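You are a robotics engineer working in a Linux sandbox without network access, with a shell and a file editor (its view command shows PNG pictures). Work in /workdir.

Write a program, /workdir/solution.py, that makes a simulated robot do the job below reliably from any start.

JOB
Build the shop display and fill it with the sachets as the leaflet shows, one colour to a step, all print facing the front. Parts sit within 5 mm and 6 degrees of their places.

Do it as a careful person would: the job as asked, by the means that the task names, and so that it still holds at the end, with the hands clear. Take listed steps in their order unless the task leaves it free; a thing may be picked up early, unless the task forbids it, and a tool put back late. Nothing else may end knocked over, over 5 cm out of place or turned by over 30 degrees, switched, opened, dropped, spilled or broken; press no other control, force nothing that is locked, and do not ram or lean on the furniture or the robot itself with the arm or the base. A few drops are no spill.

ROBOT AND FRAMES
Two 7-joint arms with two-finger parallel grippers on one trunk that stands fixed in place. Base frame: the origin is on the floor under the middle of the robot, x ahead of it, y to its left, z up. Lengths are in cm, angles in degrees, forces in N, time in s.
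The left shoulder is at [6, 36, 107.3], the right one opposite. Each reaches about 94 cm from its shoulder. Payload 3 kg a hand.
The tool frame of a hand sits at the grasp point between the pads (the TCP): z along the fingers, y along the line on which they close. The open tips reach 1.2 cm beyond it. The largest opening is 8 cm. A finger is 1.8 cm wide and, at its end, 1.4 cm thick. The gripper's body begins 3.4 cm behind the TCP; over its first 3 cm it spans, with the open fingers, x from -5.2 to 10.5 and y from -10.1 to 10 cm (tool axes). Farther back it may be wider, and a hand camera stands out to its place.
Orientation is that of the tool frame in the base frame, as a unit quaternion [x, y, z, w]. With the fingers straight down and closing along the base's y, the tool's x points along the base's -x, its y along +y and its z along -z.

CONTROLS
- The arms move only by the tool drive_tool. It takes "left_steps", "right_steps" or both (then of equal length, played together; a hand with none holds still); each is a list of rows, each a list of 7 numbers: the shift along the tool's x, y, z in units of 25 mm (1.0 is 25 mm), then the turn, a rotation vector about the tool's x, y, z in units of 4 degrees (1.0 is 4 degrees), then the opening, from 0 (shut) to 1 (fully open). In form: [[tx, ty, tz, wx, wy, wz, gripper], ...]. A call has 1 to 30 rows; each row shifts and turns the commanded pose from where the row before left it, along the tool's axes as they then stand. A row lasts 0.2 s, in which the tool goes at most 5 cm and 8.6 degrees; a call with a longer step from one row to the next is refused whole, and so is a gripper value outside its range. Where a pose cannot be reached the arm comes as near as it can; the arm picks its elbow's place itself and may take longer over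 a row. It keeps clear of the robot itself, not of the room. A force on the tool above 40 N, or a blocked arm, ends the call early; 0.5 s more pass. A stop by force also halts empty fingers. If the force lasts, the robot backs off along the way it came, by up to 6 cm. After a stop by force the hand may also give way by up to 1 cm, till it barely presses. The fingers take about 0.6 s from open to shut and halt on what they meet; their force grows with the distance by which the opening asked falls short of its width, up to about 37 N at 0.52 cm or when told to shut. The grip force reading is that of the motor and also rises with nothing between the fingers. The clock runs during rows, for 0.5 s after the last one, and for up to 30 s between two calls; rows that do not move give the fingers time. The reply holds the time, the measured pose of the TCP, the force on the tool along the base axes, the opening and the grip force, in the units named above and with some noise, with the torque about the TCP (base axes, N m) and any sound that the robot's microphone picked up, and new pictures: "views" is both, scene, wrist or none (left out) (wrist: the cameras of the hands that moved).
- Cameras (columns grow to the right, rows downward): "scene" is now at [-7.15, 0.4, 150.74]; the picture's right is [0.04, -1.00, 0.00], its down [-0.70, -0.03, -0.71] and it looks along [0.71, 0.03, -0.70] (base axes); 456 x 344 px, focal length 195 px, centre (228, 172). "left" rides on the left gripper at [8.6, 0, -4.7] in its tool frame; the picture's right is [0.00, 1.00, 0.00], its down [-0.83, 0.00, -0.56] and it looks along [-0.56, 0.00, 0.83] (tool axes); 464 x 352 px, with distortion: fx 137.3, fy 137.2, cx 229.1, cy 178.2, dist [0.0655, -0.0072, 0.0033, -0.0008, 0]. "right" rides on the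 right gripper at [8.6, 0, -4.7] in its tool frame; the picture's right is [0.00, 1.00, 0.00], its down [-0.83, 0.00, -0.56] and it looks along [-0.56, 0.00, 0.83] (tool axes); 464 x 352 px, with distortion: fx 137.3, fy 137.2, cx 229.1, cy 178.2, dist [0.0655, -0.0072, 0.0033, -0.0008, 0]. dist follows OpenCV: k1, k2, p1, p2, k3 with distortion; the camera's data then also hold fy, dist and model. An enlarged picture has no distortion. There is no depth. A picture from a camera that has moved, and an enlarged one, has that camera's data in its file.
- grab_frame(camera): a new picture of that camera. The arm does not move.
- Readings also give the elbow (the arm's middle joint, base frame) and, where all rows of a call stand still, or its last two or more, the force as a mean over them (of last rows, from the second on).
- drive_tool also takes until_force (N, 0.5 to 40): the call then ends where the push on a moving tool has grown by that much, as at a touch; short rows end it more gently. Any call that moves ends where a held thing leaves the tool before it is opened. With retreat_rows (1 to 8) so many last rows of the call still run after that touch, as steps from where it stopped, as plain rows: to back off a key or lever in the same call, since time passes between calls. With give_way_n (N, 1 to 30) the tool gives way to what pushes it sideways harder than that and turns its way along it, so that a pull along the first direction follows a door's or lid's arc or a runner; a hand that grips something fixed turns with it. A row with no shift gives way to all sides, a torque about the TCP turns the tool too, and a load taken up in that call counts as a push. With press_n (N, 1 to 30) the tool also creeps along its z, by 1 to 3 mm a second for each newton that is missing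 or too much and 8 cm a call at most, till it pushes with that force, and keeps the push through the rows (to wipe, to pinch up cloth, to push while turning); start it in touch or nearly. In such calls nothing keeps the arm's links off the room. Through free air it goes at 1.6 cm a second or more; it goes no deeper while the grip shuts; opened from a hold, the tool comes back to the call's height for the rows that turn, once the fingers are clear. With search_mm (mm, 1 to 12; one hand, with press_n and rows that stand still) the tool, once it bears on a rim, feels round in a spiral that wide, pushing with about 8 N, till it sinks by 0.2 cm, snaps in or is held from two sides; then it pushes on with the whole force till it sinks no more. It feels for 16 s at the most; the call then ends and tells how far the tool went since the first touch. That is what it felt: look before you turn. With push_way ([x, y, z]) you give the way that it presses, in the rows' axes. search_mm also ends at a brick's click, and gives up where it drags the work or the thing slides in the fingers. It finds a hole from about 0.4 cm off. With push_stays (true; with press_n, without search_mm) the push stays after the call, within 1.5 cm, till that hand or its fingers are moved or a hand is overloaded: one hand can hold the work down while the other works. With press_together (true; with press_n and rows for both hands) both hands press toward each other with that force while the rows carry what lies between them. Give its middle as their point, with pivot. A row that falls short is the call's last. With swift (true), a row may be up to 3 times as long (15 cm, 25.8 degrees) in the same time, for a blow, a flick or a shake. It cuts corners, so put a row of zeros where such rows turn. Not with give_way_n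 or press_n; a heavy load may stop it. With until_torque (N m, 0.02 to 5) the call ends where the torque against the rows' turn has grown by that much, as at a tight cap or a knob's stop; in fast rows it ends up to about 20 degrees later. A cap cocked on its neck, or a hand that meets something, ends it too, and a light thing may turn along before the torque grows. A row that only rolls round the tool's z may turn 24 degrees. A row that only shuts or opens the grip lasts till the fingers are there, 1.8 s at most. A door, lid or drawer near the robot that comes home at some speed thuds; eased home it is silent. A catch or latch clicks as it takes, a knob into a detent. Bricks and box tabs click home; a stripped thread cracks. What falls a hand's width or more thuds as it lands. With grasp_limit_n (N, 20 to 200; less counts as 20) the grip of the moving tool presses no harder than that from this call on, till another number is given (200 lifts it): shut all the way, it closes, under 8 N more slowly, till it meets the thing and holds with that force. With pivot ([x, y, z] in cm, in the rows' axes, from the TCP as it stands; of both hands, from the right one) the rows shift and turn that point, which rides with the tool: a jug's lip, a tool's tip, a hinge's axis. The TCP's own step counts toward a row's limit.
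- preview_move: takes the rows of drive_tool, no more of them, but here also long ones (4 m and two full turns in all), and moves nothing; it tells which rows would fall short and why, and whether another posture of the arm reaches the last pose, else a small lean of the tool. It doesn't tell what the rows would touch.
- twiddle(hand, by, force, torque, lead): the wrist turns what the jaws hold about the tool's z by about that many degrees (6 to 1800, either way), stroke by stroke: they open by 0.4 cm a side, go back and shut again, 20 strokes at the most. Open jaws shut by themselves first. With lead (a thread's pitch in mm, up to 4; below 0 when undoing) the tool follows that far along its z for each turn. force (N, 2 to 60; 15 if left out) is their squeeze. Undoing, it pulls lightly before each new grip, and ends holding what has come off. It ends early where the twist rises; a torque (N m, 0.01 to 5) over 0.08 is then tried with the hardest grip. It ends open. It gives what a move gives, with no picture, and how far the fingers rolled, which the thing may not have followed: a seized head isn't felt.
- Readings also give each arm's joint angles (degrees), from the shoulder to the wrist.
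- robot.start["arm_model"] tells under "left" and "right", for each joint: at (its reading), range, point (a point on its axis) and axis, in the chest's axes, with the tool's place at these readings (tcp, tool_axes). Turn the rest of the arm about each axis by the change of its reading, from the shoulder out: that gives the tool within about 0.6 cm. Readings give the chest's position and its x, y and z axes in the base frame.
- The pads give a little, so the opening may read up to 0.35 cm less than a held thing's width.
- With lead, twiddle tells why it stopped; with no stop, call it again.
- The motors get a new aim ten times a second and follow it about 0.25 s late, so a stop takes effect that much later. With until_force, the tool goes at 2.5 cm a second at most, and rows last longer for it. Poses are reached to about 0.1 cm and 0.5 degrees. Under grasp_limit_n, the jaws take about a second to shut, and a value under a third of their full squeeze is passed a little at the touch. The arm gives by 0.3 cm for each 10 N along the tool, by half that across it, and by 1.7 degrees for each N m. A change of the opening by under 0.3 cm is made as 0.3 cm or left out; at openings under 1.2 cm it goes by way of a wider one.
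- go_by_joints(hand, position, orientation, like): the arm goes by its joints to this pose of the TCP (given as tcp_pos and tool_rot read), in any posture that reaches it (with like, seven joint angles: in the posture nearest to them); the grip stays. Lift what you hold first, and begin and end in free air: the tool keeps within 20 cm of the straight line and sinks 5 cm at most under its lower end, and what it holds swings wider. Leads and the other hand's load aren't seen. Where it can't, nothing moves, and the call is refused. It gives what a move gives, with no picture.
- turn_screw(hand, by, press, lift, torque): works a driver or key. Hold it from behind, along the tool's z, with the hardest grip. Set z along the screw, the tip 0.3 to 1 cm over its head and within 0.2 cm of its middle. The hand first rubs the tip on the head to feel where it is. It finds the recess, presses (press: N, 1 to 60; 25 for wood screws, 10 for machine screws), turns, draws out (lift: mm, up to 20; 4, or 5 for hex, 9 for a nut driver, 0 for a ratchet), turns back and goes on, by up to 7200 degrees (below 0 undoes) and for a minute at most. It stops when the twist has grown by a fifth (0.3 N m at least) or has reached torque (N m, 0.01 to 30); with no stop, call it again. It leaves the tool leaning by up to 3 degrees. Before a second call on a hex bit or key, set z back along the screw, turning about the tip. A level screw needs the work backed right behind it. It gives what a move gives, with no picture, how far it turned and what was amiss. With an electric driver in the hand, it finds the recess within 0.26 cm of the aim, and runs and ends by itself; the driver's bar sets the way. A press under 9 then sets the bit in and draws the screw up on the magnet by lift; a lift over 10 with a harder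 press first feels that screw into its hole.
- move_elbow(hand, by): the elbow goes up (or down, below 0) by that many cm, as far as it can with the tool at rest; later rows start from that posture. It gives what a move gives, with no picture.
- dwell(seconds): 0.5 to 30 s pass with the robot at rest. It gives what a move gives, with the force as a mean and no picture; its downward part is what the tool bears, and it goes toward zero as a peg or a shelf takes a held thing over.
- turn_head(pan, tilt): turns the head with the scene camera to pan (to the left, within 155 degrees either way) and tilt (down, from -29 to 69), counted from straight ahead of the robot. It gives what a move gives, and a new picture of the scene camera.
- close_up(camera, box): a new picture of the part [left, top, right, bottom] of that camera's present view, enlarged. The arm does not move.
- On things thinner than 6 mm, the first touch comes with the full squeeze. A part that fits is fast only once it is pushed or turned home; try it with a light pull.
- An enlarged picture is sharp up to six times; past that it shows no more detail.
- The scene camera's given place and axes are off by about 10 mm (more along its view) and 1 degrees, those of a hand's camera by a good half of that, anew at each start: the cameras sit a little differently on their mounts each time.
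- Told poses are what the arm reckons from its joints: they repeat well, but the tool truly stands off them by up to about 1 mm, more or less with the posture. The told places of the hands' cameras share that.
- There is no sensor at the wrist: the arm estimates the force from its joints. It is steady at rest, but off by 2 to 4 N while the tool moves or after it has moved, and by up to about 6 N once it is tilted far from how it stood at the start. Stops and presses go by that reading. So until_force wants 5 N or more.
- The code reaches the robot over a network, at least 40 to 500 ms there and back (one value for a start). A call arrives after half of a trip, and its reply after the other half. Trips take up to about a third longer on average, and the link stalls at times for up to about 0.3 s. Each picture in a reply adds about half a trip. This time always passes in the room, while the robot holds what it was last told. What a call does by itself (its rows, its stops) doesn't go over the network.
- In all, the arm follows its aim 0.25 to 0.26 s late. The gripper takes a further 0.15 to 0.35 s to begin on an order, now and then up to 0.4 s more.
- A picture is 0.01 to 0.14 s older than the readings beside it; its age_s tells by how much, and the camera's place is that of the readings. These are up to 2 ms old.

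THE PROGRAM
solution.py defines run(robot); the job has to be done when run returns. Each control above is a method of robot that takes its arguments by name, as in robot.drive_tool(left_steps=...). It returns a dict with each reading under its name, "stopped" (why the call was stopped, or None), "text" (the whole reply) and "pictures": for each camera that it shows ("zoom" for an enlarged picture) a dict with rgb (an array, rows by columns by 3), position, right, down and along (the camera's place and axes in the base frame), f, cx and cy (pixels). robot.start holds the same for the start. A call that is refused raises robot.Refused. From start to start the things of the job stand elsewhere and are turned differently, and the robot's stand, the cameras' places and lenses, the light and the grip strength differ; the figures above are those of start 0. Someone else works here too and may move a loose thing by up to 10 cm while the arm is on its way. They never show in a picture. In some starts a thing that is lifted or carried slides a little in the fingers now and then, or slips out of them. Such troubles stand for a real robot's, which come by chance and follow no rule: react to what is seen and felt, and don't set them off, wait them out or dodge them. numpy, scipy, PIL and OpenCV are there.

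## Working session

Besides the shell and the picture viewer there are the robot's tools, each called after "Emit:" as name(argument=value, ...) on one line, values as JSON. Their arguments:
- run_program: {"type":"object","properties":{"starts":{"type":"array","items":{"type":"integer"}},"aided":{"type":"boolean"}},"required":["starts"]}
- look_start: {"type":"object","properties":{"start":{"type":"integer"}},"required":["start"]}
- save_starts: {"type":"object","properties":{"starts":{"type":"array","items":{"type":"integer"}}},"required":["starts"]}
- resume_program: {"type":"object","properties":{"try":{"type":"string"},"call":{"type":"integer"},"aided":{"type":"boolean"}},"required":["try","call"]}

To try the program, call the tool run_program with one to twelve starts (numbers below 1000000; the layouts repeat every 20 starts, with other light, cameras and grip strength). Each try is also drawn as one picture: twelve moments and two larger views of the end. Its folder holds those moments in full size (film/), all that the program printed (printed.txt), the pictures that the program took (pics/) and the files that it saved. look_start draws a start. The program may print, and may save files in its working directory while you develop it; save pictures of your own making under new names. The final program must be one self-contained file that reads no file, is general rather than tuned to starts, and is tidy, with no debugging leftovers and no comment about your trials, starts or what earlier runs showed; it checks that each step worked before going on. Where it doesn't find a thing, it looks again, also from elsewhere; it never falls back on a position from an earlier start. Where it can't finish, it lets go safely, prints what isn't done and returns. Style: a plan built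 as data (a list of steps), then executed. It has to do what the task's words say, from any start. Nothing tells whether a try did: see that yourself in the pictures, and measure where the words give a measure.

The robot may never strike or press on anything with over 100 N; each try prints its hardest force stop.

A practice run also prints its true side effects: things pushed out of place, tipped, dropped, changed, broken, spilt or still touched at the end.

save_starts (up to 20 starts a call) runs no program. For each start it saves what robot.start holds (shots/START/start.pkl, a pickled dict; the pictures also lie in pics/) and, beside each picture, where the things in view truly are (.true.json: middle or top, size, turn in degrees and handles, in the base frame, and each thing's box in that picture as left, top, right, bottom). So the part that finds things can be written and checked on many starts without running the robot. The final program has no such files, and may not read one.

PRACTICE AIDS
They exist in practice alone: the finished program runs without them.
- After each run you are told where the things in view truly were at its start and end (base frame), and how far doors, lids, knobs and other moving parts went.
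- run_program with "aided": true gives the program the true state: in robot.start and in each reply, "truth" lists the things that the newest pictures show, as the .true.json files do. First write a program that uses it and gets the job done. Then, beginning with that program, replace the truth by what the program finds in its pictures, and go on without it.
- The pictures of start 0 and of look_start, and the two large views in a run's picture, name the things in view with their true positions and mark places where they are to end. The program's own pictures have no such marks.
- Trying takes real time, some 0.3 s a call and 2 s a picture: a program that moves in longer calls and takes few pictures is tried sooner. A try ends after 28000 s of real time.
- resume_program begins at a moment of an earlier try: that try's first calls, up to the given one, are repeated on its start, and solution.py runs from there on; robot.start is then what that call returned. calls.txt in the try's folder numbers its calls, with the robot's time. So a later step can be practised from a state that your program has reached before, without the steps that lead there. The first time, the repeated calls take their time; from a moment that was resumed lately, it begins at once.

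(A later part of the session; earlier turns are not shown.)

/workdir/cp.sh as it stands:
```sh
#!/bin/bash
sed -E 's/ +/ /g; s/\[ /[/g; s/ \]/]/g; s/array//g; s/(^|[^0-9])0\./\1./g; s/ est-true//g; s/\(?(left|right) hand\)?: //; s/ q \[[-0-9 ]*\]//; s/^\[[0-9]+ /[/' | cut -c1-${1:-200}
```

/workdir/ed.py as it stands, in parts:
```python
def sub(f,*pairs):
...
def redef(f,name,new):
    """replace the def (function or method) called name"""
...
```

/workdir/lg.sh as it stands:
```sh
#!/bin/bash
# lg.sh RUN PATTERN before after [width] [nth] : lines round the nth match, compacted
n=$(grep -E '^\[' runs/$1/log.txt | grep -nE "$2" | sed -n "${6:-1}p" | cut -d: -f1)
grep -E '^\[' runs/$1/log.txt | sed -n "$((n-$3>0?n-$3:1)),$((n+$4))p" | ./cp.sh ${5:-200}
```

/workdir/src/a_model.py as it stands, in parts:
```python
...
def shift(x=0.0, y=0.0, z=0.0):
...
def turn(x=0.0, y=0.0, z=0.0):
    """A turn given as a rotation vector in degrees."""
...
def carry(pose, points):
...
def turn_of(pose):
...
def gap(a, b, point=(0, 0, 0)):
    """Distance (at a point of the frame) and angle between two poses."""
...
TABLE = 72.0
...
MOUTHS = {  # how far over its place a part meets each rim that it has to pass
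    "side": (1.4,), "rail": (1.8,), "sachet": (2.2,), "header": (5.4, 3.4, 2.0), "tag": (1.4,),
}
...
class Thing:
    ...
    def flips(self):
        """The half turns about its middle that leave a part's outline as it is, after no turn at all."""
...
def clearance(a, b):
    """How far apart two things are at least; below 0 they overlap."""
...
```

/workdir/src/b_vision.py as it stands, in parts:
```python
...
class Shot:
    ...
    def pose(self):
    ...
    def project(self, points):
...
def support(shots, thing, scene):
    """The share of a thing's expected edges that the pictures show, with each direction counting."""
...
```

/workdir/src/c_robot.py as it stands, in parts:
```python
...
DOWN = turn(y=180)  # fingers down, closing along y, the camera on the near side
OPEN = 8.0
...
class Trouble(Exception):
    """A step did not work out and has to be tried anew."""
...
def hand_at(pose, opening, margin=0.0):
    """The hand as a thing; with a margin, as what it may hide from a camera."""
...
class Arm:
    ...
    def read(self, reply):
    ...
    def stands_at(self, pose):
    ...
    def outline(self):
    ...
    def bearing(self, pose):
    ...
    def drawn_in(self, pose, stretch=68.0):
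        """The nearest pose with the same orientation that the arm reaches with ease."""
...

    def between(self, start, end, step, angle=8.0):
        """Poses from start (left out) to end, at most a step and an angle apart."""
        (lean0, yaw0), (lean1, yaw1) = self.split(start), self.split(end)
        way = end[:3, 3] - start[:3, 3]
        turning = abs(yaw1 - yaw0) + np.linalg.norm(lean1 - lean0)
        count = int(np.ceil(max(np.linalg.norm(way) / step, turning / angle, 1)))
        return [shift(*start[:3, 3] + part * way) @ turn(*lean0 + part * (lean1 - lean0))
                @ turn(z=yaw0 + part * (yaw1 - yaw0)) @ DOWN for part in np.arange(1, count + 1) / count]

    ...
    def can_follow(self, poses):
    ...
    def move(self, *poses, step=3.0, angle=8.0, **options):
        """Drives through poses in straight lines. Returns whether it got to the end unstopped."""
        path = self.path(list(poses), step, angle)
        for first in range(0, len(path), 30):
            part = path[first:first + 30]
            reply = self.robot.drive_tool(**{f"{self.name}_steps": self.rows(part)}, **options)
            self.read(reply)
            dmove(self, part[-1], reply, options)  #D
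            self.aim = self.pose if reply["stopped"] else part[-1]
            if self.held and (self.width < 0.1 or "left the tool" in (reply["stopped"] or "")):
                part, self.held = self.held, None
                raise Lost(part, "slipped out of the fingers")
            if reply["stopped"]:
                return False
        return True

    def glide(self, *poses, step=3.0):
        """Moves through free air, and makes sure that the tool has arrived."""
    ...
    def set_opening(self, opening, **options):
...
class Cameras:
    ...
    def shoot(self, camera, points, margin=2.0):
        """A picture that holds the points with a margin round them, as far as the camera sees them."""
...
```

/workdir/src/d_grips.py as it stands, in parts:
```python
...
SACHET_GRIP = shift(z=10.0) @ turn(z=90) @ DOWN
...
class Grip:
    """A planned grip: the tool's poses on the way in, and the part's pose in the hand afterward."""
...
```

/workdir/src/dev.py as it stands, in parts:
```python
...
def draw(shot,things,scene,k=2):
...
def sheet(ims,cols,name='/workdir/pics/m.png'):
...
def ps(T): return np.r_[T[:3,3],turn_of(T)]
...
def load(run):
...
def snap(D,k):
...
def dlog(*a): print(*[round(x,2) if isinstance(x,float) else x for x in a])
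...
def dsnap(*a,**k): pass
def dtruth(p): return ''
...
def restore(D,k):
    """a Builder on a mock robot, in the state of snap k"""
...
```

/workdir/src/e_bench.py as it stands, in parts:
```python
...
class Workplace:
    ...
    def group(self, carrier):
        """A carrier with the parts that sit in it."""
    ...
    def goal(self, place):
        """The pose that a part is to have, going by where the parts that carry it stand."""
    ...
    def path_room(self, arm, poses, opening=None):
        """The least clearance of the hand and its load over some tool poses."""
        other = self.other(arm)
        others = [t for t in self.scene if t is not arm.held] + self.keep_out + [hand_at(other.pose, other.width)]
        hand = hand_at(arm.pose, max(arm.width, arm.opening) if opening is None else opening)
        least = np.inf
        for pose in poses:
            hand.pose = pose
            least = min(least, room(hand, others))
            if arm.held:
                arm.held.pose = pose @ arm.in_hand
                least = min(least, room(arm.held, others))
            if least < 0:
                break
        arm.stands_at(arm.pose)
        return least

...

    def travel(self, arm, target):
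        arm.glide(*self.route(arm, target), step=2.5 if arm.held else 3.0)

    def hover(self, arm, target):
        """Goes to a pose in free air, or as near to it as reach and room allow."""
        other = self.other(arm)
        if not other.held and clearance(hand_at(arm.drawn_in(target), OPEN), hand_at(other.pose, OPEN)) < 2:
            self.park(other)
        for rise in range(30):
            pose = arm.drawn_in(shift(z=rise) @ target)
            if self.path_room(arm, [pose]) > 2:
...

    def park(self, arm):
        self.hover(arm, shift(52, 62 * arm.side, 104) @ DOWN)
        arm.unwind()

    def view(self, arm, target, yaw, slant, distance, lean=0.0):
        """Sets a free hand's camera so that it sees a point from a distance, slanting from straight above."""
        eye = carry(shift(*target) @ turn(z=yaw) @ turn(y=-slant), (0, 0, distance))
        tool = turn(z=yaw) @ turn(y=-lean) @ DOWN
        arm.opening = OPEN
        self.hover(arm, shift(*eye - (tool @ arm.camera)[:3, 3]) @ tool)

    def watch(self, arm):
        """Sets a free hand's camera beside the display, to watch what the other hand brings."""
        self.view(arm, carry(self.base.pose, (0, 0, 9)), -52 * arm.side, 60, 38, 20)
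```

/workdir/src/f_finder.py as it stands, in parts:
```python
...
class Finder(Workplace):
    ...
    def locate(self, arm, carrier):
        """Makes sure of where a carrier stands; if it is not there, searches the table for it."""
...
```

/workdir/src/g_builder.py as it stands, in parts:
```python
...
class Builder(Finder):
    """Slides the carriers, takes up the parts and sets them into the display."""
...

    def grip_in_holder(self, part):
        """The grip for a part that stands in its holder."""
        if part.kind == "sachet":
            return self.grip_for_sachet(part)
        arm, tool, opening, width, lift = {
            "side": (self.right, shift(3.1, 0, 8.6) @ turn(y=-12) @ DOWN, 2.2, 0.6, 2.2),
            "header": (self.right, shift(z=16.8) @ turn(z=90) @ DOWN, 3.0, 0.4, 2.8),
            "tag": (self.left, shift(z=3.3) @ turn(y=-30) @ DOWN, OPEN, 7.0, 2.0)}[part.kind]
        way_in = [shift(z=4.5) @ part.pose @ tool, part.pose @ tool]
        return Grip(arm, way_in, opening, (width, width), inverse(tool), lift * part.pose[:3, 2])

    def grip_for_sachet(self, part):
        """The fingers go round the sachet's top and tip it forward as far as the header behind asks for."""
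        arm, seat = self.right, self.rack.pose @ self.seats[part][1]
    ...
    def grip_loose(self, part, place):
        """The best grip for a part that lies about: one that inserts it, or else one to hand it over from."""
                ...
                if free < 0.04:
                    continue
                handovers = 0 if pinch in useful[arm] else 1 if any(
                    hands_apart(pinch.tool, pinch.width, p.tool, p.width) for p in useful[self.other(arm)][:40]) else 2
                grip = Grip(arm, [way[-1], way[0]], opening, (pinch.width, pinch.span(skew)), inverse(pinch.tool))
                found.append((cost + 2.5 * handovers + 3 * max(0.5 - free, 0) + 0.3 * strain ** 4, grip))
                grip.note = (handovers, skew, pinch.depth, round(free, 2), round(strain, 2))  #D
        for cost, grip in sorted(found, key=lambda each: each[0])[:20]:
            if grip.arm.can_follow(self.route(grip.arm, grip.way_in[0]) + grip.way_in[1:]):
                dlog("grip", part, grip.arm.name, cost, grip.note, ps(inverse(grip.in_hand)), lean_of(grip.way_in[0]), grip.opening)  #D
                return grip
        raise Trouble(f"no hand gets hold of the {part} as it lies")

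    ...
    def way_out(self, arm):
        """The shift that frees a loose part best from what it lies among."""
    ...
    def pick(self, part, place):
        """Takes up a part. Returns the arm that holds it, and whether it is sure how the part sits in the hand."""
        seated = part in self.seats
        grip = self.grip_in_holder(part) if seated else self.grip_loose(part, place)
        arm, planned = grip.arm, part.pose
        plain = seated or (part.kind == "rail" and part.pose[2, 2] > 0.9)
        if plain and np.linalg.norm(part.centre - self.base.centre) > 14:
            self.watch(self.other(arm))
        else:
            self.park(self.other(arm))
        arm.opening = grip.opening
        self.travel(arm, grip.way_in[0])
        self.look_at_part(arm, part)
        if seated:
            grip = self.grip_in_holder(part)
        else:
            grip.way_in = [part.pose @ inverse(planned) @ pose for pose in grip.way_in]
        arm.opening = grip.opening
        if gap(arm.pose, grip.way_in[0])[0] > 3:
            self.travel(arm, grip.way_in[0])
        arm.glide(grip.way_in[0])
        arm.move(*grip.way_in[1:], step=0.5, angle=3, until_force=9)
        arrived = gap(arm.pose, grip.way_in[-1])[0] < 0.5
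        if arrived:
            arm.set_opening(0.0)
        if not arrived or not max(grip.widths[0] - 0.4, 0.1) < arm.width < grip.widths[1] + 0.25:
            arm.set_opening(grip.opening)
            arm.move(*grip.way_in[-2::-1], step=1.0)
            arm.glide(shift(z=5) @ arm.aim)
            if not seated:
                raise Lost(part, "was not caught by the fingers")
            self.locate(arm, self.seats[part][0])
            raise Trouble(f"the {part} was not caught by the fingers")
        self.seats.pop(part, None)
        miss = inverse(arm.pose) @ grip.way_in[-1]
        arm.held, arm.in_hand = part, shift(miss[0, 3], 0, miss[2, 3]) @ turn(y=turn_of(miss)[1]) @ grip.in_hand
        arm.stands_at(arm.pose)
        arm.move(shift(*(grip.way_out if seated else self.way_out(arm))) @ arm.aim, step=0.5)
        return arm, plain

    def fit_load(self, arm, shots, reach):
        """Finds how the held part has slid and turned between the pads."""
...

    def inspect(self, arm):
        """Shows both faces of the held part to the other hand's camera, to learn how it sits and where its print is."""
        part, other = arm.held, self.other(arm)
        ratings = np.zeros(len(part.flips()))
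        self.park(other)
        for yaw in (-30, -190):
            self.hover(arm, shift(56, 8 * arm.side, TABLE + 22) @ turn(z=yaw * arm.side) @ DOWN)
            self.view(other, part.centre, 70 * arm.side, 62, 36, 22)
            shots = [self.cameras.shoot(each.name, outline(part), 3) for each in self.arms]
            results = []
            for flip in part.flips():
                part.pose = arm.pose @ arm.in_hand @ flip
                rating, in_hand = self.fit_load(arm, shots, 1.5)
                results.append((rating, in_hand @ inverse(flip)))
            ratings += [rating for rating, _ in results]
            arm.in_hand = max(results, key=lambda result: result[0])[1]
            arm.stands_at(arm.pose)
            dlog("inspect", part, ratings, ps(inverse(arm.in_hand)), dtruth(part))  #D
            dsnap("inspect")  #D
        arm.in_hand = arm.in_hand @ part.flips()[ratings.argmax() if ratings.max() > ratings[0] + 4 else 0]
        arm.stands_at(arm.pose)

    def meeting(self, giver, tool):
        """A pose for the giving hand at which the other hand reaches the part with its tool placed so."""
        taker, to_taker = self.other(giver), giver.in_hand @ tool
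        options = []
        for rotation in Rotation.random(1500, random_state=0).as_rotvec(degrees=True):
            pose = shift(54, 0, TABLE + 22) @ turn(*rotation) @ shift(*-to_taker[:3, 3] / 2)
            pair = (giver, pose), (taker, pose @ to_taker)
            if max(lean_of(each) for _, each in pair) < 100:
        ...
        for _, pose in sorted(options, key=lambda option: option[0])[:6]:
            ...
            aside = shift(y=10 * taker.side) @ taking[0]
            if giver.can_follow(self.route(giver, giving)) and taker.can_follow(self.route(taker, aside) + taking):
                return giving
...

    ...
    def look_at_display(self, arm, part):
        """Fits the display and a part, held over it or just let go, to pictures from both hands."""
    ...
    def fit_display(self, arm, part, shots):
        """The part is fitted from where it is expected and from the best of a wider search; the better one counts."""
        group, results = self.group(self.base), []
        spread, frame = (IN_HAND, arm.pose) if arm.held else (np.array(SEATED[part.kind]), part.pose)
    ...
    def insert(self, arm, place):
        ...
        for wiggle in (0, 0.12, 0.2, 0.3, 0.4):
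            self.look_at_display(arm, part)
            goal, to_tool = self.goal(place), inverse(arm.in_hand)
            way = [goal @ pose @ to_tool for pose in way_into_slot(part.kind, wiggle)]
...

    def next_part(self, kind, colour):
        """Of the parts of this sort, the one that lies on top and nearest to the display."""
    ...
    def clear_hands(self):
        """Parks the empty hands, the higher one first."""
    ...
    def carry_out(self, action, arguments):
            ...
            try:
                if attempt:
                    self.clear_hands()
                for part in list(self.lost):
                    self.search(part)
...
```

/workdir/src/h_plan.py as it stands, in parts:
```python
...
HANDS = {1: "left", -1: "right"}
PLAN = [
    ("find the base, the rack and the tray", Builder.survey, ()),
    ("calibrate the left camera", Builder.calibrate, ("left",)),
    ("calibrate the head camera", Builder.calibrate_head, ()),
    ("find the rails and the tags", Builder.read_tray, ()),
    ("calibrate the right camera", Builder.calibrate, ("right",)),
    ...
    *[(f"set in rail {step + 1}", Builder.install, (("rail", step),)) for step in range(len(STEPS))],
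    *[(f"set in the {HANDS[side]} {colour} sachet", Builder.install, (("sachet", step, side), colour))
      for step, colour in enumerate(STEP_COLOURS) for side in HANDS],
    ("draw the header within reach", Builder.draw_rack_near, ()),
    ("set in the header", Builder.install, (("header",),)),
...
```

```bash
cd /workdir && cat > e1.py <<'E'
exec(open('ed.py').read())
sub('c_robot.py','''            self.aim = self.pose if reply["stopped"] else part[-1]
''','''            ended = reply["stopped"] or any("out of reach" in key for key in reply)
            self.aim = self.pose if ended else part[-1]
''','''            if reply["stopped"]:
                return False
''','''            if ended:
                return not reply["stopped"]
''','Returns whether it got to the end unstopped.','Returns whether nothing stopped the tool.')
redef('c_robot.py','unwind','''
    def wound_up(self):
        """Whether the elbow has strayed far from its place over the line from shoulder to wrist."""
        return abs(self.joints[0] + self.side * self.bearing(self.pose)) > 70 or abs(self.joints[2]) > 65

    def swing_to(self, pose):
        """Goes to a pose in free air by the joints, and ends with the elbow up."""
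        facing = -self.side * self.bearing(pose)
        self.read(self.robot.go_by_joints(hand=self.name, position=pose[:3, 3].tolist(), like=[facing, 0, 0, 125, 0, 55, facing],
                                          orientation=Rotation.from_matrix(pose[:3, :3]).as_quat().tolist()))
        self.aim = self.pose
        dlog("unwound", self.name, self.joints)  #D
''')
sub('e_bench.py','self.keep_out + [hand_at(other.pose, other.width)]','self.keep_out + other.outline()[:1]')
redef('e_bench.py','route','''
    def route(self, arm, target, then=()):
        """The lowest free way to a target that the arm can follow: up, straight across or round the front, and down."""
        lowest, detours = max(arm.aim[2, 3], target[2, 3]), [0, 4, 12]
        for cost, detour in itertools.product(np.arange(0, 48, 1.5), tuple(detours)):
            height = lowest + cost - 1.5 * detour
            if detour not in detours or height < lowest:
                continue
            over = [arm.drawn_in(shift(z=height - pose[2, 3]) @ pose, 71.3) for pose in (arm.aim, target)]
            if detour:
                over[1:1] = [shift(min(over[0][0, 3], over[1][0, 3]) - detour - pose[0, 3]) @ pose for pose in over]
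            across = over[:1] + [pose for pair in zip(over, over[1:]) for pose in arm.between(*pair, 2.0, 10.0)]
            ends = [self.path_room(arm, [pose]) for pose in (over[0], over[-1])]
            if min(ends) > 0.4 and self.path_room(arm, across[1:-1]) > min(1.5, 2 * min(ends)):
                if arm.can_follow([*over, target, *then]):
                    return [*over, target]
                detours.remove(detour)
        return None
''')
redef('e_bench.py','travel','''
    def travel(self, arm, target):
        route = self.route(arm, target)
        if not route and not self.other(arm).held:
            self.park(self.other(arm))
            route = self.route(arm, target)
        if not route:
            raise Trouble(f"the {arm.name} hand finds no way")
        arm.glide(*route, step=2.5 if arm.held else 3.0)
''')
redef('e_bench.py','park','''
    def park(self, arm):
        """Takes a hand aside, and its arm back to an easy posture."""
        place = shift(52, 62 * arm.side, 104) @ DOWN
        if gap(arm.pose, place)[0] > 1.5:
            route = self.route(arm, place)
            if route:
                arm.glide(*route)
            else:
                arm.move(shift(-5, 0, max(TABLE + 40 - arm.aim[2, 3], 0)) @ arm.aim, until_force=15)
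        if arm.wound_up() or gap(arm.pose, place)[0] > 1.5:
            arm.swing_to(place)
''')
redef('e_bench.py','view','''
    def view(self, arm, *aspect):
        arm.opening = OPEN
        self.hover(arm, arm.viewing(*aspect))
''')
sub('c_robot.py','''    def between(self''','''    def viewing(self, target, yaw, slant, distance, lean=0.0):
        """The tool pose at which the hand's camera sees a point from a distance, slanting from straight above."""
        eye = carry(shift(*target) @ turn(z=yaw) @ turn(y=-slant), (0, 0, distance))
        tool = turn(z=yaw) @ turn(y=-lean) @ DOWN
        return shift(*eye - (tool @ self.camera)[:3, 3]) @ tool

    def between(self''')
redef('e_bench.py','watch','''
    def watch(self, arm, busy):
        """Sets a free hand's camera beside the display, well clear of the other hand at work in a given pose."""
        for yaw, distance in ((52, 38), (55, 42), (60, 46), (68, 50), (75, 56)):
            aspect = carry(self.base.pose, (0, 0, 9)), -yaw * arm.side, 60, distance, 20
            hand = hand_at(arm.viewing(*aspect), OPEN)
            if all(clearance(hand, hand_at(shift(z=z) @ busy, OPEN)) > 5 for z in (0, 8)):
                break
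        dlog("watch", yaw, distance)  #D
        self.view(arm, *aspect)
''')
redef('g_builder.py','grip_in_holder','''
    def grip_in_holder(self, part):
        """The grip for a part that stands in its holder: round it as it leans, then upright so that it does not bind."""
        if part.kind == "sachet":
            return self.grip_for_sachet(part)
        arm, tool, opening, width = {
            "side": (self.right, shift(3.1, 0, 8.6) @ turn(y=-12) @ DOWN, 2.2, 0.6),
            "header": (self.right, shift(z=16.8) @ turn(z=90) @ DOWN, 3.0, 0.4),
            "tag": (self.left, shift(z=3.3) @ turn(y=-23) @ DOWN, OPEN, 7.0)}[part.kind]
        carrier, seat = self.seats[part]
        way_in = [shift(z=4.5) @ part.pose @ tool, shift(z=1) @ part.pose @ tool, carrier.pose @ seat @ tool]
        return Grip(arm, way_in, opening, (width, width), inverse(tool), (0, 0, 3.2))
''')
sub('g_builder.py',
'if grip.arm.can_follow(self.route(grip.arm, grip.way_in[0]) + grip.way_in[1:]):','if self.route(grip.arm, grip.way_in[0], grip.way_in[1:]):',
'if giver.can_follow(self.route(giver, giving)) and taker.can_follow(self.route(taker, aside) + taking):','if self.route(giver, giving) and self.route(taker, aside, taking):',
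'''            self.watch(self.other(arm))
        else:''','''            self.watch(self.other(arm), self.goal(place) @ inverse(grip.in_hand))
        else:''',
'''        self.watch(self.other(arm))
        self.travel''','''        self.watch(self.other(arm), self.goal(place) @ inverse(arm.in_hand))
        self.travel''',
'''        self.seats.pop(part, None)
        miss''','''        miss''',
'''        arm.move(shift(*(grip.way_out if seated else self.way_out(arm))) @ arm.aim, step=0.5)
        return arm, plain
''','''        if seated:
            self.draw_out(grip)
        else:
            arm.move(shift(*self.way_out(arm)) @ arm.aim, step=0.5)
        return arm, plain

    def draw_out(self, grip):
        """Lifts the held part out of its holder; if it binds there, sets it down again."""
        arm, part = grip.arm, grip.arm.held
        seat, start, force, width = self.seats.pop(part), arm.aim, min(arm.force[2], 0), arm.width
        arm.move(shift(*grip.way_out) @ start, step=0.5)
        dlog("drawn", part, arm.force[2] - force, arm.width - width)  #D
        if arm.force[2] < force - 5 or arm.width > width + 0.04:
            arm.move(start, step=0.3)
            arm.held, self.seats[part] = None, seat
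            arm.set_opening(grip.opening)
            arm.glide(shift(z=5) @ start)
            self.locate(arm, seat[0])
            raise Trouble(f"the {part} binds in its holder")
''',
'''            self.look_at_display(arm, part)
            goal, to_tool''','''            if support(self.look_at_display(arm, part), part, self.scene) < 0.42:
                raise Trouble(f"the {part} does not hang in the hand as it should")
            goal, to_tool''',
'''                if attempt:
                    self.clear_hands()
''','''                if attempt or any(arm.wound_up() for arm in self.arms):
                    self.clear_hands()
''')
redef('g_builder.py','inspect','''
    def inspect(self, arm):
        """Shows both faces of the held part to the other hand's camera, to learn how it sits and where its print is."""
        part, other = arm.held, self.other(arm)
        ratings = np.zeros(len(part.flips()))
        self.park(other)
        if arm.wound_up():
            self.park(arm)
        for yaw in (-30, -190):
            self.hover(arm, shift(50, 14 * arm.side, TABLE + 24) @ turn(z=yaw * arm.side) @ DOWN)
            self.view(other, part.centre, 70 * arm.side, 62, 36, 22)
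            shots = [self.cameras.shoot(each.name, outline(part), 8) for each in self.arms]
            results = []
            for swing in (0, 15, -15, 30, -30, 45, -45, 60, -60, 80, -80):
                for number, flip in enumerate(part.flips()):
                    part.pose = arm.pose @ turn(y=swing) @ arm.in_hand @ flip
                    results.append((*self.fit_load(arm, shots, 1.5), number, support(shots, part, self.scene)))
                _, in_hand, number, share = max(results, key=lambda result: result[0])
                if share > 0.65:
                    break
            ratings += [max(result[0] for result in results if result[2] == each) for each in range(len(ratings))]
            arm.in_hand = in_hand @ inverse(part.flips()[number])
            arm.stands_at(arm.pose)
            dlog("inspect", part, ratings, share, ps(inverse(arm.in_hand)), dtruth(part))  #D
            dsnap("inspect")  #D
        arm.in_hand = arm.in_hand @ part.flips()[ratings.argmax() if ratings.max() > ratings[0] + 4 else 0]
        arm.stands_at(arm.pose)
''')
E
python3 e1.py && cat > t5.py <<'E'
exec(open('/workdir/src/dev.py').read())
D=load('019_start29')
for k,s in enumerate(D['snaps']):
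    if s['tag']=='look' and s['step'] in (7,8,9,13,14,15,17,23,25,27,28):
        j=restore(D,k); _,_,(place,*c)=PLAN[s['step']]; p=j.next_part(place[0],(c or [None])[0])
        g=j.grip_in_holder(p) if p in j.seats else j.grip_loose(p,place); a=g.arm; o=j.other(a)
        def hov(arm,t): arm.pose=arm.aim=t
        j.hover=hov; j.watch(o,j.goal(place)@inverse(g.in_hand))
        a.held,a.in_hand=p,g.in_hand; a.width=g.widths[0]; a.opening=0; a.aim=shift(*(g.way_out if g.way_out is not None else (0,0,2.5)))@g.way_in[-1]; a.stands_at(a.aim); t=time.time()
        r=j.route(a,j.goal(place)@shift(z=MOUTHS[p.kind][0]+1.3)@inverse(a.in_hand)); print('  ',place,a.aim[2,3].round(1),r and [x[:3,3].round().astype(int).tolist() for x in r],round(time.time()-t,1))
E
OMP_NUM_THREADS=1 python3 t5.py | grep -v -E "^(grip|sachet grip|preview)" | paste - -
```

```text
watch 55 42	   ('side', 1) 84.4 [[65, -36, 93], [61, 13, 93], [61, 13, 84]] 0.2
watch 60 46	   ('side', -1) 84.4 [[65, -40, 93], [62, -7, 93], [62, -7, 84]] 0.2
watch 52 38	   ('rail', 0) 77.8 [[70, 20, 91], [51, 1, 91], [51, 1, 80]] 0.2
watch 52 38	   ('rail', 4) 77.8 [[69, 40, 90], [63, 3, 90], [63, 3, 87]] 0.0
watch 52 38	   ('sachet', 0, 1) 85.4 [[55, -18, 92], [50, 7, 92], [50, 7, 89]] 0.1
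watch 52 38	   ('sachet', 0, -1) 85.4 [[63, -27, 95], [51, -3, 95], [51, -3, 89]] 0.2
watch 52 38	   ('sachet', 1, -1) 85.3 [[66, -27, 95], [54, -2, 95], [54, -2, 90]] 0.1
watch 52 38	   ('sachet', 4, -1) 85.4 [[52, -28, 103], [63, -2, 103], [63, -2, 95]] 0.1
watch 52 38	   ('header',) 92.6 [[75, -23, 105], [66, 3, 105], [66, 3, 104]] 0.0
watch 52 38	   ('tag', 1) 79.1 [[54, 25, 79], [42, 25, 79], [42, 7, 79], [46, 7, 79], [46, 7, 79]] 0.1
watch 60 46	   ('tag', -1) 79.1 [[54, 36, 79], [43, 36, 79], [43, -3, 79], [47, -3, 79], [47, -3, 79]] 0.2
```

```bash
cd /workdir && python3 build.py dev
```

```text
1897 lines
```

Emit:
run_program(starts=[43,49,56,37])

```text
start 43: the program ran to its end; ended at 841 s after 494 calls; force stops 0; side effects: none; picture: runs/020_start43/film.png
truly, at the start (base frame, cm): display base middle [72.8, 3.4, 73.0], turned -89.0 degrees; stepped side middle [65.8, -35.1, 79.0], turned -93.0 degrees; stepped side middle [65.6, -39.5, 79.0], turned -93.0 degrees; pocket rail middle [73.3, 41.0, 74.0], turned 0.0 degrees; pocket rail middle [73.3, 36.0, 74.0], turned 0.0 degrees; pocket rail middle [73.3, 31.0, 74.0], turned 0.0 degrees; pocket rail middle [73.3, 26.0, 74.0], turned 0.0 degrees; pocket rail middle [73.3, 21.0, 74.0], turned 0.0 degrees; moringa sachet middle [68.2, -26.3, 77.8], turned -93.0 degrees; moringa sachet middle [61.4, -16.6, 77.8], turned -93.0 degrees; roselle sachet middle [71.8, -26.4, 77.8], turned -93.0 degrees; roselle sachet middle [65.0, -16.7, 77.8], turned -93.0 degrees; lemongrass sachet middle [57.8, -16.4, 77.8], turned -93.0 degrees; lemongrass sachet middle [64.6, -26.1, 77.8], turned -93.0 degrees; blue pea sachet middle [61.0, -25.9, 77.8], turned -93.0 degrees; blue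 pea sachet middle [72.2, -17.0, 77.8], turned -93.0 degrees
truly, at the end (base frame, cm): display base middle [60.1, 2.8, 73.0], turned -89.0 degrees; stepped side middle [61.4, 12.7, 79.0], turned -89.0 degrees; stepped side middle [61.9, -7.0, 79.0], turned -89.0 degrees; pocket rail middle [66.3, 3.0, 82.4], turned -89.0 degrees; pocket rail middle [63.3, 2.7, 80.8], turned -88.0 degrees; pocket rail middle [60.3, 2.7, 79.2], turned -89.0 degrees; pocket rail middle [57.3, 2.6, 77.6], turned -89.0 degrees; pocket rail middle [54.3, 2.6, 76.0], turned -89.0 degrees; moringa sachet middle [54.8, -2.2, 80.4], turned -89.0 degrees; moringa sachet middle [54.0, 7.3, 80.4], turned -89.0 degrees; roselle sachet middle [57.7, -2.2, 82.0], turned -89.0 degrees; roselle sachet middle [57.6, 7.2, 82.0], turned -89.0 degrees; lemongrass sachet middle [60.2, 7.5, 83.6], turned -89.0 degrees; lemongrass sachet middle [60.3, -2.0, 83.6], turned -89.0 degrees; blue pea sachet middle [63.7, -2.0, 85.2], turned -88.0 degrees; blue pea sachet middle [63.5, 7.5, 85.2], turned -88.0 degrees
The display is built and filled.

start 49: the program ran to its end; ended at 1061 s after 589 calls; force stops 0; side effects: none; picture: runs/020_start49/film.png
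truly, at the start (base frame, cm): display base middle [66.3, 3.7, 73.0], turned -87.0 degrees; stepped side middle [61.6, -35.9, 79.0], turned -86.0 degrees; stepped side middle [62.0, -40.3, 79.0], turned -86.0 degrees; pocket rail middle [68.8, 40.3, 74.0], turned 0.0 degrees; pocket rail middle [68.8, 35.3, 74.0], turned 0.0 degrees; pocket rail middle [68.8, 30.3, 74.0], turned 0.0 degrees; pocket rail middle [68.8, 25.3, 74.0], turned 0.0 degrees; pocket rail middle [68.8, 20.3, 74.0], turned 0.0 degrees; moringa sachet middle [63.0, -26.9, 77.8], turned -86.0 degrees; moringa sachet middle [55.2, -18.1, 77.8], turned -86.0 degrees; roselle sachet middle [66.6, -26.7, 77.8], turned -86.0 degrees; roselle sachet middle [58.8, -17.8, 77.8], turned -86.0 degrees; lemongrass sachet middle [51.6, -18.3, 77.8], turned -86.0 degrees; lemongrass sachet middle [59.4, -27.2, 77.8], turned -86.0 degrees; blue pea sachet middle [55.9, -27.4, 77.8], turned -86.0 degrees; blue pea sachet middle [66.0, -17.3, 77.8], turned -86.0 degrees
truly, at the end (base frame, cm): display base middle [56.6, 3.0, 73.0], turned -86.0 degrees; stepped side middle [57.5, 12.9, 79.0], turned -86.0 degrees; stepped side middle [58.9, -6.7, 79.0], turned -86.0 degrees; pocket rail middle [62.9, 3.5, 82.4], turned -86.0 degrees; pocket rail middle [59.9, 3.1, 80.8], turned -86.0 degrees; pocket rail middle [56.9, 2.9, 79.2], turned -86.0 degrees; pocket rail middle [53.9, 2.8, 77.6], turned -86.0 degrees; pocket rail middle [50.9, 2.7, 76.0], turned -86.0 degrees; moringa sachet middle [51.4, -1.9, 80.4], turned -86.0 degrees; moringa sachet middle [51.0, 7.5, 80.4], turned -86.0 degrees; roselle sachet middle [53.8, -1.9, 82.0], turned -86.0 degrees; roselle sachet middle [54.0, 7.5, 82.0], turned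 -86.0 degrees; lemongrass sachet middle [56.2, 7.7, 83.6], turned -86.0 degrees; lemongrass sachet middle [57.4, -1.7, 83.6], turned -86.0 degrees; blue pea sachet middle [60.3, -1.5, 85.2], turned -86.0 degrees; blue pea sachet middle [59.4, 7.9, 85.2], turned -86.0 degrees
Setback: the rail slipped out of the fingers.
The display is built and filled.

start 56: the program ran to its end; ended at 918 s after 537 calls; force stops 0; side effects: none; picture: runs/020_start56/film.png
truly, at the start (base frame, cm): display base middle [80.3, -1.4, 73.0], turned -92.0 degrees; stepped side middle [76.3, -40.3, 79.0], turned -90.0 degrees; stepped side middle [76.3, -44.7, 79.0], turned -90.0 degrees; pocket rail middle [81.7, 36.5, 74.0], turned 0.0 degrees; pocket rail middle [81.7, 31.5, 74.0], turned 0.0 degrees; pocket rail middle [81.6, 26.5, 74.0], turned 0.0 degrees; pocket rail middle [81.6, 21.5, 74.0], turned 0.0 degrees; pocket rail middle [81.6, 16.5, 74.0], turned 0.0 degrees; moringa sachet middle [78.3, -31.4, 77.8], turned -90.0 degrees; moringa sachet middle [71.1, -22.0, 77.8], turned -90.0 degrees; roselle sachet middle [81.9, -31.4, 77.8], turned -90.0 degrees; roselle sachet middle [74.7, -22.0, 77.8], turned -90.0 degrees; lemongrass sachet middle [67.5, -22.0, 77.8], turned -90.0 degrees; lemongrass sachet middle [74.7, -31.4, 77.8], turned -90.0 degrees; blue pea sachet middle [71.1, -31.4, 77.8], turned -90.0 degrees; blue pea sachet middle [81.9, -22.0, 77.8], turned -90.0 degrees
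truly, at the end (base frame, cm): display base middle [63.6, -1.9, 73.0], turned -92.0 degrees; stepped side middle [65.5, 7.8, 79.0], turned -92.0 degrees; stepped side middle [64.7, -12.0, 79.0], turned -92.0 degrees; pocket rail middle [69.7, -2.2, 82.4], turned 88.0 degrees; pocket rail middle [66.7, -2.3, 80.8], turned 87.0 degrees; pocket rail middle [63.7, -2.2, 79.2], turned 88.0 degrees; pocket rail middle [60.7, -2.0, 77.6], turned 87.0 degrees; pocket rail middle [57.7, -1.8, 76.0], turned 87.0 degrees; moringa sachet middle [57.4, -6.6, 80.5], turned -93.0 degrees; moringa sachet middle [58.4, 2.9, 80.4], turned -93.0 degrees; roselle sachet middle [60.9, -6.7, 82.0], turned -93.0 degrees; roselle sachet middle [60.6, 2.7, 82.0], turned -93.0 degrees; lemongrass sachet middle [63.7, 2.6, 83.6], turned -92.0 degrees; lemongrass sachet middle [63.5, -6.9, 83.7], turned -92.0 degrees; blue pea sachet middle [66.8, -6.9, 85.2], turned -93.0 degrees; blue pea sachet middle [66.9, 2.5, 85.3], turned -93.0 degrees
The display is built and filled.

start 37: the program ran to its end; ended at 1071 s after 554 calls; force stops 0; side effects: none; picture: runs/020_start37/film.png
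truly, at the start (base frame, cm): display base middle [70.0, 8.8, 73.0], turned -88.0 degrees; stepped side middle [66.3, -30.3, 79.0], turned -90.0 degrees; stepped side middle [66.3, -34.7, 79.0], turned -90.0 degrees; pocket rail middle [59.4, 49.9, 73.7], turned 177.0 degrees; pocket rail middle [75.0, 40.9, 74.0], turned -1.0 degrees; pocket rail middle [74.9, 35.9, 74.0], turned -1.0 degrees; pocket rail middle [74.8, 30.9, 74.0], turned -1.0 degrees; pocket rail middle [74.8, 25.9, 74.0], turned -1.0 degrees; moringa sachet middle [68.3, -21.4, 77.8], turned -90.0 degrees; moringa sachet middle [61.1, -12.0, 77.8], turned -90.0 degrees; roselle sachet middle [71.9, -21.4, 77.8], turned -90.0 degrees; roselle sachet middle [64.7, -12.0, 77.8], turned -90.0 degrees; lemongrass sachet middle [57.5, -12.0, 77.8], turned -90.0 degrees; lemongrass sachet middle [64.7, -21.4, 77.8], turned -90.0 degrees; blue pea sachet middle [61.1, -21.4, 77.8], turned -90.0 degrees; blue pea sachet middle [71.9, -12.0, 77.8], turned -90.0 degrees
truly, at the end (base frame, cm): display base middle [56.4, 8.3, 73.0], turned -88.0 degrees; stepped side middle [57.5, 18.2, 79.0], turned -88.0 degrees; stepped side middle [58.4, -1.4, 79.0], turned -88.0 degrees; pocket rail middle [62.6, 8.5, 82.4], turned 92.0 degrees; pocket rail middle [59.6, 8.3, 80.8], turned -88.0 degrees; pocket rail middle [56.6, 8.2, 79.2], turned -88.0 degrees; pocket rail middle [53.6, 8.1, 77.6], turned -88.0 degrees; pocket rail middle [50.6, 8.1, 76.0], turned -88.0 degrees; moringa sachet middle [51.1, 3.6, 80.4], turned -88.0 degrees; moringa sachet middle [50.0, 12.7, 80.4], turned -88.0 degrees; roselle sachet middle [54.1, 3.6, 82.0], turned -88.0 degrees; roselle sachet middle [53.8, 13.0, 82.0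], turned -88.0 degrees; lemongrass sachet middle [56.8, 13.0, 83.6], turned -88.0 degrees; lemongrass sachet middle [57.1, 3.6, 83.6], turned -88.0 degrees; blue pea sachet middle [59.6, 3.8, 85.2], turned -88.0 degrees; blue pea sachet middle [59.8, 13.1, 85.2], turned -88.0 degrees
The display is built and filled.
```

```bash
cd /workdir; cp -r src /tmp/src_020; cat > fin.py <<'E'
"""fin.py RUN... : end close-ups, cropped round the display"""
exec(open('/workdir/src/dev.py').read())
ims=[]
for r in sys.argv[1:]:
    shots,scene=snap(load(r),-1); s=shots[-2]
    px=s.project(np.r_[outline(scene[0]),carry(scene[0].pose,[(9,11,27),(9,-11,27)])])[0]; k=520/np.ptp(px[:,1]); c=(px.min(0)+px.max(0))/2*k
    im=cv2.getRectSubPix(draw(s,[],scene,k),(380,530),tuple(map(float,c))); cv2.putText(im,r[9:],(4,18),0,.6,(0,255,255),2); ims.append(im)
sheet(ims,min(len(ims),4))
E
OMP_NUM_THREADS=1 python3 fin.py 020_start43 020_start49 020_start56 020_start37
```

```text
(no output)
```

View /workdir/pics/m.png

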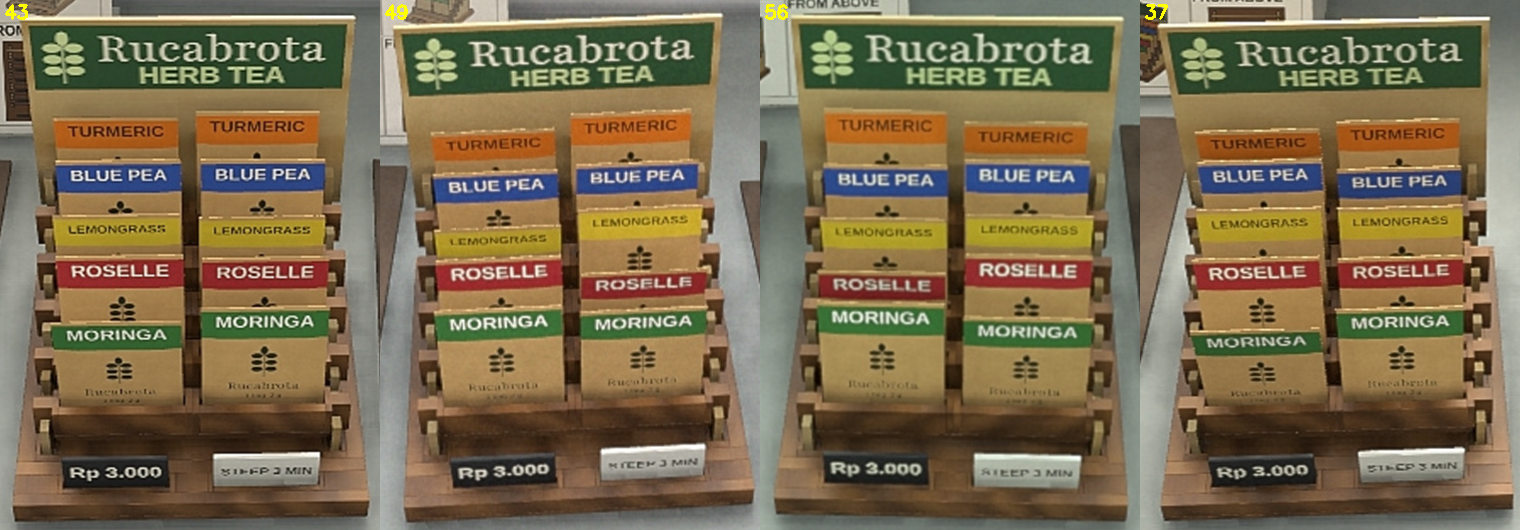

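```bash
cd /workdir && cat > lean.py <<'E'
exec(open('/workdir/src/dev.py').read())
for r in sys.argv[1:]:
    D=load(r); H={}
    for s in D['snaps']:
        if s['tag']!='step': continue
        for place,i in s['built'].items():
            if place[0]=='sachet': H.setdefault(place[1:],[]).append(turn_of(inverse(s['things'][0][2])@s['things'][i][2])[1])
    print(r)
    for k,h in H.items(): print('%2d%2d'%k,'   '*(15-len(h))+''.join('%3d'%round(v) for v in h))
E
OMP_NUM_THREADS=1 python3 lean.py 020_start43 > /tmp/a; OMP_NUM_THREADS=1 python3 lean.py 020_start49 > /tmp/b; paste /tmp/a /tmp/b; ./lg.sh 020_start49 "entry green" 2 6 150;  ./lg.sh 020_start49 "entry red" 2 6 150
```

```text
020_start43	020_start49
 0 1  -2 -2 -2 -2 -2 -2 -2 -2 -2 -2 -2 -2 -2 -2 -2	 0 1   3  5  5  5  5  5  5  5  5  5  5  6  6  4  4
 0-1      3  4  4  4  4  4  4  4  4  4  4  4  4  4	 0-1      1  2  1  1  1  1  1  1  1  1  1  1  1  2
 1 1        -1  4  5  5  5  5  5  5  5  5  5  5  5	 1 1         2  5  5  5  5  5  5  5  5  5  5  5  5
 1-1            3  3  3  3  3  3  3  3  3  3  3  3	 1-1           -4 -4 -4 -4 -5 -5 -5 -5 -5 -5 -5 -5
 2 1               0  0  0  0  0  0  0  0  0  0  0	 2 1               0 -5 -5 -5 -5 -5 -5 -5 -5 -5 -5
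 2-1                 -1 -1 -1 -1 -1 -1 -2 -2 -2 -2	 2-1                  2  3  2  3  2  2  3  3  2  2
 3 1                     3  3  3  3  3  3  3  3  3	 3 1                     3 -1 -2 -2 -2 -1 -1 -1 -1
 3-1                        3  3  3  3  3  3  5  4	 3-1                        1  1  1  1  1  1  0 -1
 4 1                           0  1  1  1  1  1  1	 4 1                           0 -5 -5 -6 -6 -6 -6
 4-1                              3  3  4  4  4  4	 4-1                              2  2  3  3  3  3
[c323 s53] mv r [50.71 6.68 87.9] err [.03 -.06 -.01] .7 F [.4 2. -.3] w .18
[c324 s53] mv r [50.65 7.38 86.6] err [.15 -.04 -.01] .6 F [-1. -.5 -1.] w .18
[c324 s53] entry green sachet 0 True 1.5 [-.02 .1 .01] [-1. -.5 -1.]
[c325 s53] mv r [50.65 7.38 84.9] err [.17 -.08 .23] .5 F [. .4 5.] w .18
[c325 s53] seat [.11 .03 .04 .14 .26 -.43] [. .4 5.]
[c326 s53] mv r [50.65 7.38 84.9] err [.17 -.08 .24] .5 F [.6 .8 .] w .58
[c327 s53] mv r [50.65 7.38 84.9] err [.17 -.08 .24] .5 F [.5 .8 .] w 1.28
[c328 s53] mv r [50.65 7.38 87.9] err [.13 -.08 -.02] .6 F [.4 1.7 -1.7] w 1.28
[c329 s53] mv r [50.65 7.38 91.9] err [.11 -.09 .02] .6 F [.3 2.5 -.9] w 2.97
[c363 s61] mv r [53.79 6.74 89.53] err [.06 -.06 -.02] .5 F [.1 1.9 -.6] w .16
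[c364 s61] mv r [53.71 7.43 88.24] err [.09 -.16 -.02] .4 F [1.4 1.1 -1.1] w .16
[c364 s61] entry red sachet 0 True 1.5 [-.04 .09 .02] [1.4 1.1 -1.1]
[c365 s61] mv r [53.71 7.43 86.54] err [.13 -.11 .28] .3 F [-.7 . 4.2] w .16
[c365 s61] seat [.06 -.04 .1 -.04 .18 -.27] [-.7 . 4.2]
[c366 s61] mv r [53.71 7.43 86.54] err [.12 -.11 .29] .4 F [-.1 1. -.9] w .56
[c367 s61] mv r [53.71 7.43 86.54] err [.12 -.1 .3] .4 F [. 1.1 -.9] w 1.24
[c368 s61] mv r [53.71 7.43 89.54] err [.01 -.1 .03] .3 F [1.6 -.7 -2.4] w 1.24
[c369 s61] mv r [53.71 7.43 93.54] err [.07 -.17 -.02] .4 F [. 1. -.7] w 3.04
```

```bash
cd /workdir && grep -c straighten src/g_builder.py; cat > e1.py <<'E'
exec(open('ed.py').read())
sub('g_builder.py','group, results = self.group(self.base), []','group, results = [thing for thing in self.group(self.base) if thing is not part], []',
'''    def next_part(self''','''    def straighten(self, step):
        """Tips each sachet of a step that leans far over to the other side of its pocket, where its foot stands."""
        arm, places = self.right, [("sachet", step, side) for side in (-1, 1)]
        fork = shift(z=0.65) @ SACHET_GRIP
        for _ in range(5):
            arm.opening = 1.8
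            self.watch(self.left, self.goal(places[1]) @ fork)
            self.hover(arm, shift(z=6) @ self.goal(places[0]) @ fork)
            self.fit_display(arm, self.built[places[1]], self.look_at_display(arm, self.built[places[0]]))
            tops = [carry(inverse(self.goal(place)) @ self.built[place].pose, (0, 0, 10))[0] for place in places]
            dlog("tops", np.array(tops), [dtruth(self.built[place]) for place in places])  #D
            if np.abs(tops).max() < 0.6:
                return
            for place, top in zip(places, tops):
                if abs(top) > 0.5:
                    start, end, clear = (self.goal(place) @ shift(x) @ fork for x in (top, -1.1 * np.sign(top), 0))
                    arm.glide(shift(z=4) @ start, shift(z=2) @ start)
                    if arm.move(start, step=0.5, until_force=7):
                        arm.move(end, end, step=0.2)
                    arm.glide(shift(z=0.5) @ clear, shift(z=4) @ clear, step=0.7)
        raise Trouble(f"the sachets of step {step + 1} lean too far")

    def next_part(self''')
sub('h_plan.py','''    *[(f"set in the {HANDS[side]} {colour} sachet", Builder.install, (("sachet", step, side), colour))
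      for step, colour in enumerate(STEP_COLOURS) for side in HANDS],
''','''    *[each for step, colour in enumerate(STEP_COLOURS) for each in (
        (f"set in the left {colour} sachet", Builder.install, (("sachet", step, 1), colour)),
        (f"set in the right {colour} sachet", Builder.install, (("sachet", step, -1), colour)),
        (f"straighten the {colour} sachets", Builder.straighten, (step,)))],
''')
E
python3 e1.py && sed -i 's/for x in (top, -1.1 \* np.sign(top), 0))/for x in np.sign(top) * np.array([abs(top), -1.1, -0.5]))/' src/g_builder.py && python3 build.py dev && cat src/old/x1.py | head -40
```

```text
0
1921 lines
def run(robot):
    job = Job(robot)
    job.survey()
    job.calibrate(job.left)
    job.calibrate_head()
    job.read_tray()
    job.park(job.left)
    job.calibrate(job.right)
    job.read_rack()
    job.draw_base_near()
    job.park(job.left)
    rng = np.random.default_rng(int(robot.start['left_tcp_pos'][0] * 100))
    order = [job.sides[0], job.sachets[2], job.sachets[4], job.sachets[0], job.sachets[5], job.sachets[3], job.sachets[1], job.header, job.rails[0], job.tags[int(rng.integers(2))]]
    for part in order:
        arm = job.left if part.kind in ('rail', 'tag') else job.right
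        if part.kind == 'rail': job.park(job.right)
        try:
            if part.kind == 'header' and arm.stretch(job.grip_poses(arm, part)[0]) > 70: continue
            job.pick(arm, part)
            end = job.base.pose @ shift(rng.uniform(-6, 6), rng.uniform(-5, 5), {'sachet': 13, 'tag': 4}.get(part.kind, 13)) @ inverse(arm.in_hand)
            top = shift(z=end[2, 3] - arm.aim[2, 3]) @ arm.aim
            path = arm.path([top, end], 2.5)
            k = int(rng.integers(1, min(len(path), 26)))
            rows = arm.rows(path[:k] + [path[k - 1]])
            for r in rows[-2:]: r[-1] = min(1, (THICKNESS[part.kind] + 0.8) / 8)
            r = robot.drive_tool(**{arm.name + '_steps': rows}); arm.read(r); arm.aim = arm.pose
            dlog('DROP', part, k, len(path), r['stopped'], arm.width)
        except Trouble as e:
            dlog('DROP trouble', e)
            if not arm.held:
                arm.aim = arm.pose; arm.set_opening(max(arm.opening, arm.width + 1, 2) if arm.width < 7 else 8); arm.move(shift(z=10) @ arm.aim); continue
        c = part.centre
        arm.held, part.pose = None, None
        arm.glide(shift(z=max(0, 100 - arm.aim[2, 3])) @ arm.aim)
        job.ring(arm, c)
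        _D['snaps'][-1].update(part=job.scene.index(part), centre=c)
```

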